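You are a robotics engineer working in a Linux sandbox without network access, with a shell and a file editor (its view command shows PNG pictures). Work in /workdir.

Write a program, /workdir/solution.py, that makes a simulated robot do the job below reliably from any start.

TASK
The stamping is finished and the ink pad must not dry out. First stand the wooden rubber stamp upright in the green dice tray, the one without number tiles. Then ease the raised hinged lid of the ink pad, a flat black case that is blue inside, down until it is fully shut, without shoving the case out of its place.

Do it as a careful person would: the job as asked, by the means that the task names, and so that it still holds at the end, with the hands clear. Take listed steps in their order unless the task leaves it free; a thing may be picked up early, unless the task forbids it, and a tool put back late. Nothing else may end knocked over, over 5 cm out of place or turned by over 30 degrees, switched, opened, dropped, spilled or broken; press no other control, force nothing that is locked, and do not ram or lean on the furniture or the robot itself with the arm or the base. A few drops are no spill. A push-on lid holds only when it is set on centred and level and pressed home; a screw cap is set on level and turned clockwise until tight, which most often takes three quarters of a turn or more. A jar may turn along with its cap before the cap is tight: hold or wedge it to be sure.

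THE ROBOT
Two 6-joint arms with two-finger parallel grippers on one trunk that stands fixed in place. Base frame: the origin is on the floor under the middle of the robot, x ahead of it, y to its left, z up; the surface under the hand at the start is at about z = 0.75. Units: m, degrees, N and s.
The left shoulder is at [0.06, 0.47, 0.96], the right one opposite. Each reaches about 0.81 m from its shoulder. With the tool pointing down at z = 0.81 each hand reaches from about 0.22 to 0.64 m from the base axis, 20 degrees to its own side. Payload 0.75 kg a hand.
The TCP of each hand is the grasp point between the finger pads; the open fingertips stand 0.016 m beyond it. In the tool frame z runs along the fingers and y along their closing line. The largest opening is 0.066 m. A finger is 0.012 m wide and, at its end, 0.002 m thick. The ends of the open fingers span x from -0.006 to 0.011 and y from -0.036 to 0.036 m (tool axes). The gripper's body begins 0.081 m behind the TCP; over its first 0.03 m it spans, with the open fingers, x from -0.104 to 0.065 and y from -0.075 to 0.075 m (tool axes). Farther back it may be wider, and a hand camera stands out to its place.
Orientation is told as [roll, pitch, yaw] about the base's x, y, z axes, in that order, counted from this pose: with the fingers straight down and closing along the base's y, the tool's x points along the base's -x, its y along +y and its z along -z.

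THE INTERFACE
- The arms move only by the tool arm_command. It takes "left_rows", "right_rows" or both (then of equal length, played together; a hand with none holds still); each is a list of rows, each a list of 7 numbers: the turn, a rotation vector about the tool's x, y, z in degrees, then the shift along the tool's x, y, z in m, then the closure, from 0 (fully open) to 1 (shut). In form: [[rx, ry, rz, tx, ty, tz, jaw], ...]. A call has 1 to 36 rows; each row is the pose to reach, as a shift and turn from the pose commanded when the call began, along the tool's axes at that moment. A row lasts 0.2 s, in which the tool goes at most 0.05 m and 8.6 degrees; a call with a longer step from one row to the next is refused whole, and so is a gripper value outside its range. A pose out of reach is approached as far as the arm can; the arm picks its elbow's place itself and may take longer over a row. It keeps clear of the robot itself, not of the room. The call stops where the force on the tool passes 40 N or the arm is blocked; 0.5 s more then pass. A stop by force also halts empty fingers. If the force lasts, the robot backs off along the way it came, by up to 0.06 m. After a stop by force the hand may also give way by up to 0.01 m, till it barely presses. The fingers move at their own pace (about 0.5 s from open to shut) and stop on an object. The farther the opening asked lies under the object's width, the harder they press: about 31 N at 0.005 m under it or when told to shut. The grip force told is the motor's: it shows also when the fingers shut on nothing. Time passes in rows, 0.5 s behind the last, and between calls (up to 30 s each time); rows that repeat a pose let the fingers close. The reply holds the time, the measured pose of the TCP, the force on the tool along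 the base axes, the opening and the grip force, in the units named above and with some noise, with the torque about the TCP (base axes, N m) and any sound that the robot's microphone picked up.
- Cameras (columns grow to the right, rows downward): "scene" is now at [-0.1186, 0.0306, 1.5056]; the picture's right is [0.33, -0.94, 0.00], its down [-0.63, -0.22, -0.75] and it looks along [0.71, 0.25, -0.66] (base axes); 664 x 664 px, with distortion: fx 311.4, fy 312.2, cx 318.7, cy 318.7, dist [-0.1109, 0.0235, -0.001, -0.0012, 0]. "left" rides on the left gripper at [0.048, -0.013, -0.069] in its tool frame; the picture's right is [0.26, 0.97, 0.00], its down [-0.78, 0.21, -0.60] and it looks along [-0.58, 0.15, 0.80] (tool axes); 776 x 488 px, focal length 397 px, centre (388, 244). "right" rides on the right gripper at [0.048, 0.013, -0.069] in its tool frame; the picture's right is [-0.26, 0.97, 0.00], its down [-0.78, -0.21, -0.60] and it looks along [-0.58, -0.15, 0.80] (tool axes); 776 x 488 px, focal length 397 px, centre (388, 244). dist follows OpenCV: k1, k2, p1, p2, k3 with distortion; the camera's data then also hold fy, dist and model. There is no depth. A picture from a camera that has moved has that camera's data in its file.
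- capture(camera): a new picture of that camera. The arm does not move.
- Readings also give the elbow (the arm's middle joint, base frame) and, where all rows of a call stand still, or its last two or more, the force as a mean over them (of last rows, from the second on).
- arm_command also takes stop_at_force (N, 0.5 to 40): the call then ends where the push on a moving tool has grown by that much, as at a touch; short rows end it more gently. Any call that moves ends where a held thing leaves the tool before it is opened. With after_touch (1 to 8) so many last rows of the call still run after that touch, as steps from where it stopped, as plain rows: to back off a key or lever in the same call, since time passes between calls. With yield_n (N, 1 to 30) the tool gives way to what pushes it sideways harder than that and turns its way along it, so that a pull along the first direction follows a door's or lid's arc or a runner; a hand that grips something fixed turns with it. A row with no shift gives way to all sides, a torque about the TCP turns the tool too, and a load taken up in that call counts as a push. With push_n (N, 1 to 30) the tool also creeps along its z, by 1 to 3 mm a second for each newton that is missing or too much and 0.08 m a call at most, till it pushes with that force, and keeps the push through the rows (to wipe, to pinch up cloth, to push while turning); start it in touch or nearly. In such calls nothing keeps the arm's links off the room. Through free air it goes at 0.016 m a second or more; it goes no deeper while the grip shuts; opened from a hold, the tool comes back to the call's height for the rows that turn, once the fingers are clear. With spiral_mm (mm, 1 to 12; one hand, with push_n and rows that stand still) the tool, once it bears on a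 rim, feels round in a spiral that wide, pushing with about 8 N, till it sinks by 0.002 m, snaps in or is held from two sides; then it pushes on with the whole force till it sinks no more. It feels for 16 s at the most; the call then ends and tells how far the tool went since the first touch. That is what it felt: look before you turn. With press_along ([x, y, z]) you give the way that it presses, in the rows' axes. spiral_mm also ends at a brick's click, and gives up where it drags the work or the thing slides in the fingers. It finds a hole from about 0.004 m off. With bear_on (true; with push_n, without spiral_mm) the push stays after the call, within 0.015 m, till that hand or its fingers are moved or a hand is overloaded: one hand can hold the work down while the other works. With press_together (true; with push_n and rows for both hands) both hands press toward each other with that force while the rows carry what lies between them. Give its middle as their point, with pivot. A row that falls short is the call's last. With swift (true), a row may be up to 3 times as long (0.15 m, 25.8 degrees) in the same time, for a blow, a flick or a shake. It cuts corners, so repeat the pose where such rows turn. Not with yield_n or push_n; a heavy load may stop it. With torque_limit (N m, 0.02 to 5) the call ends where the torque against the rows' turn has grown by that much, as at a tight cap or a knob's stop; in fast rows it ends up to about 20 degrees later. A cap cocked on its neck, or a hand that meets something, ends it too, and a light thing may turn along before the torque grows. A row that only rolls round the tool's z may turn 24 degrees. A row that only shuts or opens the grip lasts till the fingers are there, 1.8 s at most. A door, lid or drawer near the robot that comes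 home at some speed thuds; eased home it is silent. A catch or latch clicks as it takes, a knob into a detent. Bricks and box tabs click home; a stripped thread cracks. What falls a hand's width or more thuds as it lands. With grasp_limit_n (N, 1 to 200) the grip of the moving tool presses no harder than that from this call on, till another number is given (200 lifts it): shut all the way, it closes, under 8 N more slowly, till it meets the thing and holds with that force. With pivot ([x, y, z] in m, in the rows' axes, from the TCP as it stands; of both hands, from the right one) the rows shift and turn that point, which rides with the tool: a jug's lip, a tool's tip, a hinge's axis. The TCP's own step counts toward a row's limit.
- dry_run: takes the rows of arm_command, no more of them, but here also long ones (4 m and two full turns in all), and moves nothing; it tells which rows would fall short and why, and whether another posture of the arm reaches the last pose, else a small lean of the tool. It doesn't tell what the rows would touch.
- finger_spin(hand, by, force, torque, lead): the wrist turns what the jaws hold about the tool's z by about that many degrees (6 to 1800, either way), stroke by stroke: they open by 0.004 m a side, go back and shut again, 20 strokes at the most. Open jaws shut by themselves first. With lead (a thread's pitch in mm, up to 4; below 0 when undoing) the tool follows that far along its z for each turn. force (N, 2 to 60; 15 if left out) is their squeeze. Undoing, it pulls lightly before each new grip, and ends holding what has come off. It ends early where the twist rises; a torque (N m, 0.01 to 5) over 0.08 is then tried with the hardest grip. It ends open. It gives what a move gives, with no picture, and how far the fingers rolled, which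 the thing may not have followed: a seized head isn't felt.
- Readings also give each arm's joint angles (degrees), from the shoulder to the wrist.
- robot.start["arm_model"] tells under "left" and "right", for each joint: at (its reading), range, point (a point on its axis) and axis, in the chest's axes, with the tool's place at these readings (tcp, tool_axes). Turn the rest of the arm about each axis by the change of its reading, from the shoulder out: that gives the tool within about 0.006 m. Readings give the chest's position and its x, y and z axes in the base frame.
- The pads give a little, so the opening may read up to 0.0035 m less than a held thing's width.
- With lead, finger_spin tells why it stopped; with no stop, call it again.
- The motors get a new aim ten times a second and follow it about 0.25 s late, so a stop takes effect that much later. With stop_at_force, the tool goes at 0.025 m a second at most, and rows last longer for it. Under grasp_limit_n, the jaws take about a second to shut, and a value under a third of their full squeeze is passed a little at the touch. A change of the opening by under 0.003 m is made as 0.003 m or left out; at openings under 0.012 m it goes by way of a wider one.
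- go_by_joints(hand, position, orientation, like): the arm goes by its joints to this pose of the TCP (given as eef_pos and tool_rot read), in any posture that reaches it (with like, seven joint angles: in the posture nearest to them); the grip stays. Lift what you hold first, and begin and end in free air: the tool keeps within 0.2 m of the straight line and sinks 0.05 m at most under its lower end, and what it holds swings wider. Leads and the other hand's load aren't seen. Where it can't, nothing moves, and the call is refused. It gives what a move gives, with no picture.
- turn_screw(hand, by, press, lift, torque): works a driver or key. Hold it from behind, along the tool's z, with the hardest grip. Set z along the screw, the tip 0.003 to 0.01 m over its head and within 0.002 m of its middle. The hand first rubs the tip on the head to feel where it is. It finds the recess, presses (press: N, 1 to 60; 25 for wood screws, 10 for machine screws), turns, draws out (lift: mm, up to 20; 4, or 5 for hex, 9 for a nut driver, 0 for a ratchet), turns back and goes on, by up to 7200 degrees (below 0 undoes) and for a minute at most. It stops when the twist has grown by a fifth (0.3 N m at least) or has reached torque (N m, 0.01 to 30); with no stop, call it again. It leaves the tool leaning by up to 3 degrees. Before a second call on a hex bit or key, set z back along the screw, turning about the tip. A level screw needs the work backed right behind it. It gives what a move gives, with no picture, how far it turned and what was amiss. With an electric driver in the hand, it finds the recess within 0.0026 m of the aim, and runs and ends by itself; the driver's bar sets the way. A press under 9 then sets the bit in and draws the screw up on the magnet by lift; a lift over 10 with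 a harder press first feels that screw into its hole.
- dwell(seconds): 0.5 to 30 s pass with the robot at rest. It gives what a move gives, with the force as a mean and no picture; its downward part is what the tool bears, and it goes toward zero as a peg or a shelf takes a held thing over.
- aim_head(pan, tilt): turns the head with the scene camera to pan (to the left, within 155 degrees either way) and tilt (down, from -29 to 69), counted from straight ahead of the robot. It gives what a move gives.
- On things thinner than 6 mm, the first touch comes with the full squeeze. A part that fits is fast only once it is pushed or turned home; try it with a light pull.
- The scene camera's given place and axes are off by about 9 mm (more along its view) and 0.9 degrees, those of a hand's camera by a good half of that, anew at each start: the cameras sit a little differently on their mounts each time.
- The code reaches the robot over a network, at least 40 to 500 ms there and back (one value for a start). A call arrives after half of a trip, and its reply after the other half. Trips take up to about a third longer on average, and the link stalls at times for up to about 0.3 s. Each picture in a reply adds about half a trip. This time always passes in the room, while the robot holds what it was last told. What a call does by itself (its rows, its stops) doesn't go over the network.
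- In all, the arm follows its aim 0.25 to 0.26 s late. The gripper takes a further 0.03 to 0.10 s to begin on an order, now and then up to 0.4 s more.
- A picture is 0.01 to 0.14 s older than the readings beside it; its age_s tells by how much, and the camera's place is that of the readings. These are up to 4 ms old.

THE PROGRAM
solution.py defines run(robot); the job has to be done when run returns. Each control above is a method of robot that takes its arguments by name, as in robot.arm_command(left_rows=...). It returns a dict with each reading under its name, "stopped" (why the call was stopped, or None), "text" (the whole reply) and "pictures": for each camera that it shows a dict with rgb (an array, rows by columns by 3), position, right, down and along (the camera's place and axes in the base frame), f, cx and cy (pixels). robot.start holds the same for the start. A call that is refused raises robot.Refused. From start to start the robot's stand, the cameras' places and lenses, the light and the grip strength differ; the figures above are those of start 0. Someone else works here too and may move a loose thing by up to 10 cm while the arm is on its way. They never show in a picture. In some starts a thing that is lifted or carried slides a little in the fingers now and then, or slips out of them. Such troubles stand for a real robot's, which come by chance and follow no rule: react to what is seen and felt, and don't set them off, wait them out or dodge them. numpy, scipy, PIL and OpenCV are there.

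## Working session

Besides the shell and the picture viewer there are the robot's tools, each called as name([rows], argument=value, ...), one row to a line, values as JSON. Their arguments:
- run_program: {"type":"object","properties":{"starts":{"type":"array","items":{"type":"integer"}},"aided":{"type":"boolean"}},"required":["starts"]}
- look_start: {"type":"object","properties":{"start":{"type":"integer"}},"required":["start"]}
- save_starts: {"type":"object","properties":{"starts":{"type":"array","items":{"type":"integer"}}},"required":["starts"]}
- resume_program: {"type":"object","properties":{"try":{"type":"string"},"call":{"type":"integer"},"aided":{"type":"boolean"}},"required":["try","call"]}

Start 0 reads:
clock: 0.0
left_eef_pos: [0.3303, 0.1265, 0.984]
left_tool_rot: [0.5, 0.5, 0.0]
left_wrist_force: [-0.8, -0.2, 0.8]
left_wrist_torque: [0.0, 0.05, -0.01]
left_gripper_width: 0.0659
left_gripper_force: 0.1
left_joint angles: [51.7, 16.7, 0.0, 82.2, 0.1, 81.8, 51.7]
left_elbow: [0.149, 0.3581, 1.2301]
right_eef_pos: [0.314, -0.1636, 1.0403]
right_tool_rot: [-0.5, 0.5, 0.1]
right_wrist_force: [0.6, 0.2, -1.4]
right_wrist_torque: [0.05, 0.0, -0.01]
right_gripper_width: 0.0659
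right_gripper_force: 0.0
right_joint angles: [50.3, 8.0, 0.0, 83.7, 0.1, 89.0, 50.2]
right_elbow: [0.124, -0.3931, 1.2491]
chest position: [-0.0, -0.0001, 0.96]
chest axes: [[1.0, 0.0, 0.0], [0.0, 1.0, 0.0], [0.0, 0.0, 1.0]]
head pan, tilt: [19.1, 41.6]
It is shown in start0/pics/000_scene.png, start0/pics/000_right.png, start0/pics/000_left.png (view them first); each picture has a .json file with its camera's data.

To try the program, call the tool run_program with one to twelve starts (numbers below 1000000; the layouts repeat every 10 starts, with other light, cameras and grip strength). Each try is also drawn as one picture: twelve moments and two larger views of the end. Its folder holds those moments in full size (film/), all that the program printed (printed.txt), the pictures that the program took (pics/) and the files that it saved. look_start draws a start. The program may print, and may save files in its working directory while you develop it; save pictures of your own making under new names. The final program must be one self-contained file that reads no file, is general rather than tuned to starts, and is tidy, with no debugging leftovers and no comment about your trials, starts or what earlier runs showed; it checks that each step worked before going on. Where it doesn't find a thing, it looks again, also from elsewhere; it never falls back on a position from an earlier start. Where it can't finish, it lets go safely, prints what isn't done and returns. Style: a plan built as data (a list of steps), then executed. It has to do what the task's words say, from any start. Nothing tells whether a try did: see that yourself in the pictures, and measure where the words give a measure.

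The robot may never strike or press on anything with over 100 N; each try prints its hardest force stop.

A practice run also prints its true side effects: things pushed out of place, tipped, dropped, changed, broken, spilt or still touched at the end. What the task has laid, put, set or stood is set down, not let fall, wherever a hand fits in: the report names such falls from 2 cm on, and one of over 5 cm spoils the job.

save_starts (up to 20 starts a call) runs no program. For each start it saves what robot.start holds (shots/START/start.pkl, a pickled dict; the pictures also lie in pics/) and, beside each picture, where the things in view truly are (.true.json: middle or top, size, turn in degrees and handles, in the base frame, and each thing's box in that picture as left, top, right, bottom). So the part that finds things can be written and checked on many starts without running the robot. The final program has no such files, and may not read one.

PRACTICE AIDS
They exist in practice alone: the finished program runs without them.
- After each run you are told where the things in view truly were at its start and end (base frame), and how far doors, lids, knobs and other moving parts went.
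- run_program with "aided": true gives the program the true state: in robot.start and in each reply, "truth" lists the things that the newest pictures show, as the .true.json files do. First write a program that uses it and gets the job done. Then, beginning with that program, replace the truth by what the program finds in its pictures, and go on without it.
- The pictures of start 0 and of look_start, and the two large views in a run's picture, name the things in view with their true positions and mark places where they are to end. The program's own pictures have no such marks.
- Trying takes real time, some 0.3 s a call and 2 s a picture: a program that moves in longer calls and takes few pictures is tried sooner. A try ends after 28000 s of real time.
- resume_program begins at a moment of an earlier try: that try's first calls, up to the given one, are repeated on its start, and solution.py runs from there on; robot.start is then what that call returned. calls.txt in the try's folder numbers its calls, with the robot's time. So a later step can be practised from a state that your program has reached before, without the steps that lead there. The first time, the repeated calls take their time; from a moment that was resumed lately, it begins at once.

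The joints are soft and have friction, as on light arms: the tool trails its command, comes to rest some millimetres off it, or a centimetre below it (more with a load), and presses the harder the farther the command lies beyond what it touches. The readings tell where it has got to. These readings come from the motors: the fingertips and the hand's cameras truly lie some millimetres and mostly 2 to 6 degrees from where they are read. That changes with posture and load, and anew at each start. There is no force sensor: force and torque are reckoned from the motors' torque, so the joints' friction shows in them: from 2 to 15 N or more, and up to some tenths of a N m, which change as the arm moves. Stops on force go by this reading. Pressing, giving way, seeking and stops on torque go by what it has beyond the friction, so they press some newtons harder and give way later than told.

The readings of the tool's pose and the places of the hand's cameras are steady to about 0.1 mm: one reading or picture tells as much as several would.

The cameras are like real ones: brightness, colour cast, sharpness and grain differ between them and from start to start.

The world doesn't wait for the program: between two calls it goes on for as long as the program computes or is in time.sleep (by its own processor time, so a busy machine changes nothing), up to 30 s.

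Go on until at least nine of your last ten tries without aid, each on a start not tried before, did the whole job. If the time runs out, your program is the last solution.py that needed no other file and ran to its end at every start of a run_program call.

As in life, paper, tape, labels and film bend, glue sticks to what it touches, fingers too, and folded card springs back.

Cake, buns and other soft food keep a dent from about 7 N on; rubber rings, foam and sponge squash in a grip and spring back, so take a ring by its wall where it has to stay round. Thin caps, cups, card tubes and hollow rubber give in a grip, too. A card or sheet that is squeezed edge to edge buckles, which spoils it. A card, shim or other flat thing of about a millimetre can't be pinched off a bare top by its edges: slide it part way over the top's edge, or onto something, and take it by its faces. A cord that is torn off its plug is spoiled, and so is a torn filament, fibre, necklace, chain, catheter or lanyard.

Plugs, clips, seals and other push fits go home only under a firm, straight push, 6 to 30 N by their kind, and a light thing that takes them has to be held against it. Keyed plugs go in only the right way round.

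```bash
cd /workdir; ls -laR . | head -50; for f in start0/pics/*.json; do echo $f; cat $f; echo; done; nproc; free -g; python3 -c "import numpy, scipy, cv2, PIL; print(numpy.__version__, scipy.__version__, cv2.__version__, PIL.__version__)"; pip list 2>/dev/null
```

```text
.:
total 16
drwxr-xr-x  4 agent agent 4096 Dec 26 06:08 .
drwxr-xr-x 22 root  root  4096 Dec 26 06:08 ..
drwxr-xr-x  2 agent agent 4096 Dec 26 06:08 pics
drwxr-xr-x  3 agent agent 4096 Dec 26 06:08 start0

./pics:
total 8
drwxr-xr-x 2 agent agent 4096 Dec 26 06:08 .
drwxr-xr-x 4 agent agent 4096 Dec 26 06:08 ..

./start0:
total 12
drwxr-xr-x 3 agent agent 4096 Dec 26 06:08 .
drwxr-xr-x 4 agent agent 4096 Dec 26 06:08 ..
drwxr-xr-x 2 agent agent 4096 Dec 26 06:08 pics

./start0/pics:
total 1620
drwxr-xr-x 2 agent agent   4096 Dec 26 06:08 .
drwxr-xr-x 3 agent agent   4096 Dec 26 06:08 ..
-rw-r--r-- 1 agent agent    193 Jan  1  1970 000_left.json
-rw-r--r-- 1 agent agent 499121 Jan  1  1970 000_left.png
-rw-r--r-- 1 agent agent    200 Jan  1  1970 000_right.json
-rw-r--r-- 1 agent agent 473564 Jan  1  1970 000_right.png
-rw-r--r-- 1 agent agent    277 Jan  1  1970 000_scene.json
-rw-r--r-- 1 agent agent 659460 Jan  1  1970 000_scene.png
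start0/pics/000_left.json
{"position": [0.2829, 0.113, 1.0539], "right": [-0.2554, 0.9668, 0.0101], "down": [0.7809, 0.2, 0.5918], "along": [0.5702, 0.1591, -0.806], "f": 397.4, "cx": 388.0, "cy": 244.0, "age_s": 0.046}
start0/pics/000_right.json
{"position": [0.2671, -0.1501, 1.1097], "right": [0.2545, 0.967, -0.0107], "down": [0.7807, -0.1988, 0.5924], "along": [0.5708, -0.1592, -0.8055], "f": 397.4, "cx": 388.0, "cy": 244.0, "age_s": 0.032}
start0/pics/000_scene.json
{"position": [-0.1186, 0.0306, 1.5056], "right": [0.3277, -0.9448, 0.0], "down": [-0.6267, -0.2174, -0.7483], "along": [0.707, 0.2452, -0.6633], "f": 311.4, "cx": 318.7, "cy": 318.7, "fy": 312.2, "dist": [-0.1109, 0.0235, -0.001, -0.0012, 0], "model": "radial", "age_s": 0.051}
2
               total        used        free      shared  buff/cache   available
Mem:               3           0           3           0           0           3
Swap:              0           0           0
2.3.5 1.16.1 4.12.0 12.3.0
```

View /workdir/start0/pics/000_scene.png

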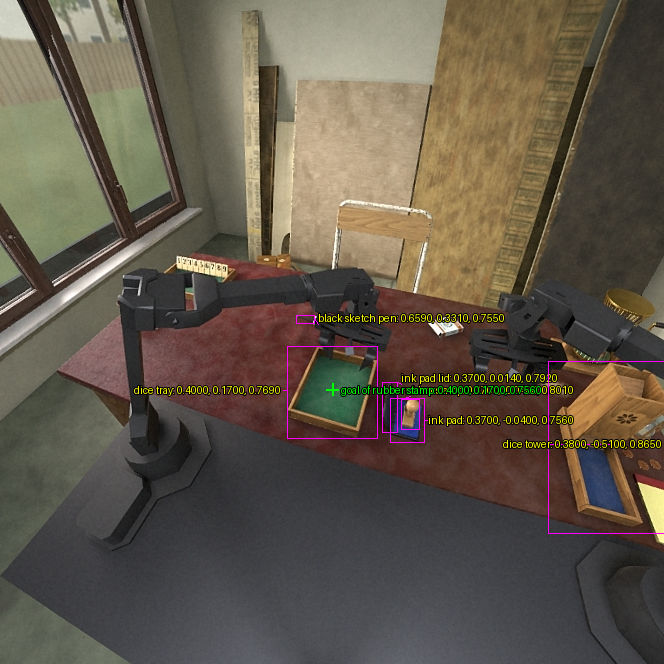

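View /workdir/start0/pics/000_left.png

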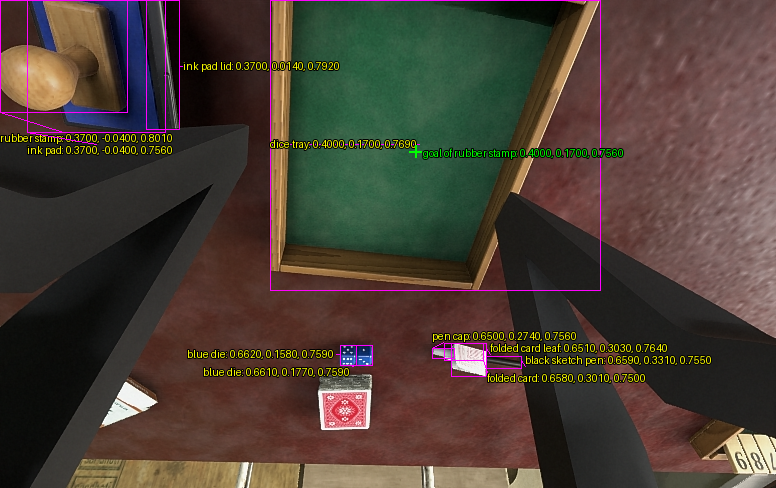

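View /workdir/start0/pics/000_right.png

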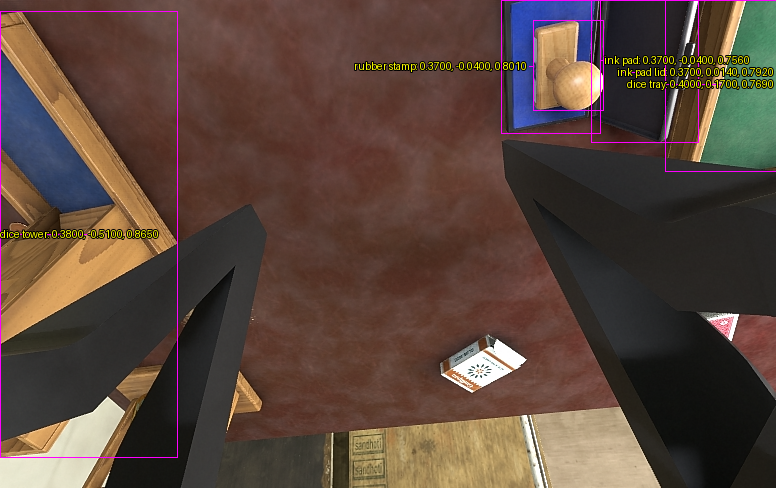

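save_starts(starts=[0,1,2,3,4,5,6,7,8,9,10,11,12,13,14,15,16,17,18,19])

```text
shots/0: start.pkl, pics/000_scene.true.json, pics/000_right.true.json, pics/000_left.true.json
shots/1: start.pkl, pics/000_scene.true.json, pics/000_right.true.json, pics/000_left.true.json
shots/2: start.pkl, pics/000_scene.true.json, pics/000_right.true.json, pics/000_left.true.json
shots/3: start.pkl, pics/000_scene.true.json, pics/000_right.true.json, pics/000_left.true.json
shots/4: start.pkl, pics/000_scene.true.json, pics/000_right.true.json, pics/000_left.true.json
shots/5: start.pkl, pics/000_scene.true.json, pics/000_right.true.json, pics/000_left.true.json
shots/6: start.pkl, pics/000_scene.true.json, pics/000_right.true.json, pics/000_left.true.json
shots/7: start.pkl, pics/000_scene.true.json, pics/000_right.true.json, pics/000_left.true.json
shots/8: start.pkl, pics/000_scene.true.json, pics/000_right.true.json, pics/000_left.true.json
shots/9: start.pkl, pics/000_scene.true.json, pics/000_right.true.json, pics/000_left.true.json
shots/10: start.pkl, pics/000_scene.true.json, pics/000_right.true.json, pics/000_left.true.json
shots/11: start.pkl, pics/000_scene.true.json, pics/000_right.true.json, pics/000_left.true.json
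shots/12: start.pkl, pics/000_scene.true.json, pics/000_right.true.json, pics/000_left.true.json
shots/13: start.pkl, pics/000_scene.true.json, pics/000_right.true.json, pics/000_left.true.json
shots/14: start.pkl, pics/000_scene.true.json, pics/000_right.true.json, pics/000_left.true.json
shots/15: start.pkl, pics/000_scene.true.json, pics/000_right.true.json, pics/000_left.true.json
shots/16: start.pkl, pics/000_scene.true.json, pics/000_right.true.json, pics/000_left.true.json
shots/17: start.pkl, pics/000_scene.true.json, pics/000_right.true.json, pics/000_left.true.json
shots/18: start.pkl, pics/000_scene.true.json, pics/000_right.true.json, pics/000_left.true.json
shots/19: start.pkl, pics/000_scene.true.json, pics/000_right.true.json, pics/000_left.true.json
```

```bash
cd /workdir; cat shots/0/pics/000_scene.true.json; echo; cat shots/0/pics/000_left.true.json; echo; python3 -c "
import pickle
d=pickle.load(open('shots/0/start.pkl','rb'))
for k,v in d.items():
    if k=='pictures':
        for c,p in v.items(): print(c,{a:(b if a!='rgb' else b.shape) for a,b in p.items()})
    else: print(k,':',v)
"
```

```text
{"time_s": 0.0, "things": [{"name": "rubber stamp", "centre": [0.37, -0.04, 0.801], "size": [0.062, 0.032, 0.078], "yaw": 0.0, "tilt": 0, "foot_top_z": [0.762, 0.84], "handles": [[0.37, -0.04, 0.823]], "box": [401, 399, 419, 429]}, {"name": "dice tray", "top": [0.4, 0.17, 0.756], "size": [0.2, 0.15], "yaw": -2.0}, {"name": "ink pad lid", "centre": [0.37, 0.014, 0.792], "handles": [[0.37, 0.028, 0.828]], "moves": "turns", "axis": [-1.0, 0.0, 0.0], "pivot": [0.37, -0.003, 0.759], "now": 111.3, "shut_open": [0.0, 150.0], "box": [382, 382, 397, 432]}, {"name": "dice tray", "centre": [0.4, 0.17, 0.769], "size": [0.24, 0.19, 0.038], "yaw": 0.0, "tilt": 0, "foot_top_z":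 [0.75, 0.788], "box": [287, 346, 377, 438]}, {"name": "ink pad", "centre": [0.37, -0.04, 0.756], "size": [0.11, 0.072, 0.012], "yaw": 0.0, "tilt": 0, "foot_top_z": [0.75, 0.762], "box": [390, 398, 424, 442]}, {"name": "blue die", "centre": [0.662, 0.158, 0.759], "size": [0.018, 0.018, 0.018], "yaw": -85.0, "tilt": 0, "foot_top_z": [0.75, 0.768]}, {"name": "blue die", "centre": [0.661, 0.177, 0.759], "size": [0.018, 0.018, 0.018], "yaw": -82.0, "tilt": 0, "foot_top_z": [0.75, 0.768]}, {"name": "pen cap", "centre": [0.65, 0.274, 0.756], "size": [0.01, 0.01, 0.034], "yaw": 77.0, "tilt": 89, "foot_top_z": [0.751, 0.761]}, {"name": "folded card leaf", "centre": [0.651, 0.303, 0.764], "moves": "turns", "axis": [-0.24, -0.97, 0.0], "pivot": [0.65, 0.326, 0.751], "now": 0.6, "shut_open": [-50.0, 120.0]}, {"name": "dice tower", "centre": [0.38, -0.51, 0.865], "size": [0.112, 0.27, 0.23], "yaw": -90.0, "tilt": 0, "foot_top_z": [0.75, 0.98], "box": [548, 361, 670, 533]}, {"name": "folded card", "centre": [0.658, 0.301, 0.75], "size": [0.044, 0.029, 0.001], "yaw": -104.0, "tilt": 0, "foot_top_z": [0.75, 0.751]}, {"name": "black sketch pen", "centre": [0.659, 0.331, 0.755], "size": [0.008, 0.008, 0.128], "yaw": 77.0, "tilt": 89, "foot_top_z": [0.75, 0.76], "box": [296, 315, 314, 323]}]}
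{"time_s": 0.0, "things": [{"name": "rubber stamp", "centre": [0.37, -0.04, 0.801], "size": [0.062, 0.032, 0.078], "yaw": 0.0, "tilt": 0, "foot_top_z": [0.762, 0.84], "handles": [[0.37, -0.04, 0.823]], "box": [0, 0, 127, 112]}, {"name": "dice tray", "top": [0.4, 0.17, 0.756], "size": [0.2, 0.15], "yaw": -2.0}, {"name": "ink pad lid", "centre": [0.37, 0.014, 0.792], "handles": [[0.37, 0.028, 0.828]], "moves": "turns", "axis": [-1.0, 0.0, 0.0], "pivot": [0.37, -0.003, 0.759], "now": 111.3, "shut_open": [0.0, 150.0], "box": [146, 0, 179, 129]}, {"name": "dice tray", "centre": [0.4, 0.17, 0.769], "size": [0.24, 0.19, 0.038], "yaw": 0.0, "tilt": 0, "foot_top_z": [0.75, 0.788], "box": [270, 0, 600, 290]}, {"name": "ink pad", "centre": [0.37, -0.04, 0.756], "size": [0.11, 0.072, 0.012], "yaw": 0.0, "tilt": 0, "foot_top_z": [0.75, 0.762], "box": [27, 0, 165, 132]}, {"name": "blue die", "centre": [0.662, 0.158, 0.759], "size": [0.018, 0.018, 0.018], "yaw": -85.0, "tilt": 0, "foot_top_z": [0.75, 0.768], "box": [340, 345, 356, 365]}, {"name": "blue die", "centre": [0.661, 0.177, 0.759], "size": [0.018, 0.018, 0.018], "yaw": -82.0, "tilt": 0, "foot_top_z": [0.75, 0.768], "box": [356, 345, 372, 365]}, {"name": "pen cap", "centre": [0.65, 0.274, 0.756], "size": [0.01, 0.01, 0.034], "yaw": 77.0, "tilt": 89, "foot_top_z": [0.751, 0.761], "box": [432, 348, 454, 358]}, {"name": "folded card leaf", "centre": [0.651, 0.303, 0.764], "moves": "turns", "axis": [-0.24, -0.97, 0.0], "pivot": [0.65, 0.326, 0.751], "now": 0.6, "shut_open": [-50.0, 120.0], "box": [451, 343, 486, 376]}, {"name": "dice tower", "centre": [0.38, -0.51, 0.865], "size": [0.112, 0.27, 0.23], "yaw": -90.0, "tilt": 0, "foot_top_z": [0.75, 0.98]}, {"name": "folded card", "centre": [0.658, 0.301, 0.75], "size": [0.044, 0.029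, 0.001], "yaw": -104.0, "tilt": 0, "foot_top_z": [0.75, 0.751], "box": [444, 343, 483, 360]}, {"name": "black sketch pen", "centre": [0.659, 0.331, 0.755], "size": [0.008, 0.008, 0.128], "yaw": 77.0, "tilt": 89, "foot_top_z": [0.75, 0.76], "box": [486, 356, 521, 368]}]}
stopped : None
text : clock: 0.0
left_eef_pos: [0.3303, 0.1265, 0.984]
left_tool_rot: [0.5, 0.5, 0.0]
left_wrist_force: [-0.8, -0.2, 0.8]
left_wrist_torque: [0.0, 0.05, -0.01]
left_gripper_width: 0.0659
left_gripper_force: 0.1
left_joint angles: [51.7, 16.7, 0.0, 82.2, 0.1, 81.8, 51.7]
left_elbow: [0.149, 0.3581, 1.2301]
right_eef_pos: [0.314, -0.1636, 1.0403]
right_tool_rot: [-0.5, 0.5, 0.1]
right_wrist_force: [0.6, 0.2, -1.4]
right_wrist_torque: [0.05, 0.0, -0.01]
right_gripper_width: 0.0659
right_gripper_force: 0.0
right_joint angles: [50.3, 8.0, 0.0, 83.7, 0.1, 89.0, 50.2]
right_elbow: [0.124, -0.3931, 1.2491]
chest position: [-0.0, -0.0001, 0.96]
chest axes: [[1.0, 0.0, 0.0], [0.0, 1.0, 0.0], [0.0, 0.0, 1.0]]
head pan, tilt: [19.1, 41.6]
clock : 0.0
left_eef_pos : [0.3303, 0.1265, 0.984]
left_tool_rot : [0.5, 0.5, 0.0]
left_wrist_force : [-0.8, -0.2, 0.8]
left_wrist_torque : [0.0, 0.05, -0.01]
left_gripper_width : 0.0659
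left_gripper_force : 0.1
left_joint angles : [51.7, 16.7, 0.0, 82.2, 0.1, 81.8, 51.7]
left_elbow : [0.149, 0.3581, 1.2301]
right_eef_pos : [0.314, -0.1636, 1.0403]
right_tool_rot : [-0.5, 0.5, 0.1]
right_wrist_force : [0.6, 0.2, -1.4]
right_wrist_torque : [0.05, 0.0, -0.01]
right_gripper_width : 0.0659
right_gripper_force : 0.0
right_joint angles : [50.3, 8.0, 0.0, 83.7, 0.1, 89.0, 50.2]
right_elbow : [0.124, -0.3931, 1.2491]
chest position : [-0.0, -0.0001, 0.96]
chest axes : [[1.0, 0.0, 0.0], [0.0, 1.0, 0.0], [0.0, 0.0, 1.0]]
head pan, tilt : [19.1, 41.6]
scene {'position': array([-0.1186,  0.0306,  1.5056]), 'right': array([ 0.3277, -0.9448,  0.    ]), 'down': array([-0.6267, -0.2174, -0.7483]), 'along': array([ 0.707 ,  0.2452, -0.6633]), 'f': 311.4, 'cx': 318.7, 'cy': 318.7, 'fy': 312.2, 'dist': array([-0.1109,  0.0235, -0.001 , -0.0012,  0.    ]), 'model': 'radial', 'age_s': 0.051, 'rgb': (664, 664, 3)}
right {'position': array([ 0.2671, -0.1501,  1.1097]), 'right': array([ 0.2545,  0.967 , -0.0107]), 'down': array([ 0.7807, -0.1988,  0.5924]), 'along': array([ 0.5708, -0.1592, -0.8055]), 'f': 397.4, 'cx': 388.0, 'cy': 244.0, 'age_s': 0.032, 'rgb': (488, 776, 3)}
left {'position': array([0.2829, 0.113 , 1.0539]), 'right': array([-0.2554,  0.9668,  0.0101]), 'down': array([0.7809, 0.2   , 0.5918]), 'along': array([ 0.5702,  0.1591, -0.806 ]), 'f': 397.4, 'cx': 388.0, 'cy': 244.0, 'age_s': 0.046, 'rgb': (488, 776, 3)}
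arm_model : {'left': {'at': [51.75, 16.69, 0.0, 82.24, 0.13, 81.8, 51.66], 'range': [[-175.0, 175.0], [-104.0, 70.0], [0.0, 0.0], [2.0, 178.0], [-175.0, 175.0], [-105.0, 126.0], [-175.0, 175.0]], 'point': [[0.06, 0.47, -0.048], [0.06, 0.47, 0.0], [0.06, 0.47, 0.0], [0.1487, 0.3575, 0.2702], [0.271, 0.2024, 0.2392], [0.3322, 0.1248, 0.2237], [0.3311, 0.1257, 0.119]], 'axis': [[0.0, 0.0, -1.0], [0.7853, 0.6191, 0.0], [0.0, 0.0, 0.0], [0.7853, 0.6191, 0.0], [-0.6116, 0.7758, 0.1552], [0.7851, 0.6194, -0.0023], [0.0097, -0.0086, 0.9999]], 'slides': [False, False, False, False, False, False, False], 'tcp': [0.3303, 0.1265, 0.024], 'tool_axes': [[-1.0, 0.0003, 0.0089], [0.0003, 1.0, 0.0085], [-0.0089, 0.0086, -0.9999]]}, 'right': {'at': [50.32, 7.98, 0.0, 83.7, 0.07, 89.04, 50.17], 'range': [[-175.0, 175.0], [-104.0, 70.0], [0.0, 0.0], [2.0, 178.0], [-175.0, 175.0], [-105.0, 126.0], [-175.0, 175.0]], 'point': [[0.06, -0.47, -0.0481], [0.06, -0.47, 0.0], [0.06, -0.47, 0.0], [0.1242, -0.3926, 0.2888], [0.2519, -0.2387, 0.283], [0.3157, -0.1618, 0.2801], [0.3148, -0.1627, 0.1754]], 'axis': [[0.0, 0.0, 1.0], [-0.7696, 0.6385, 0.0], [0.0, 0.0, 0.0], [-0.7696, 0.6385, 0.0], [0.6382, 0.7693, -0.0292], [-0.7696, 0.6385, 0.0012], [-0.0088, -0.0088, -0.9999]], 'slides': [False, False, False, False, False, False, False], 'tcp': [0.314, -0.1635, 0.0804], 'tool_axes': [[-1.0, -0.0018, 0.008], [-0.0019, 1.0, -0.0088], [-0.008, -0.0088, -0.9999]]}}
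```

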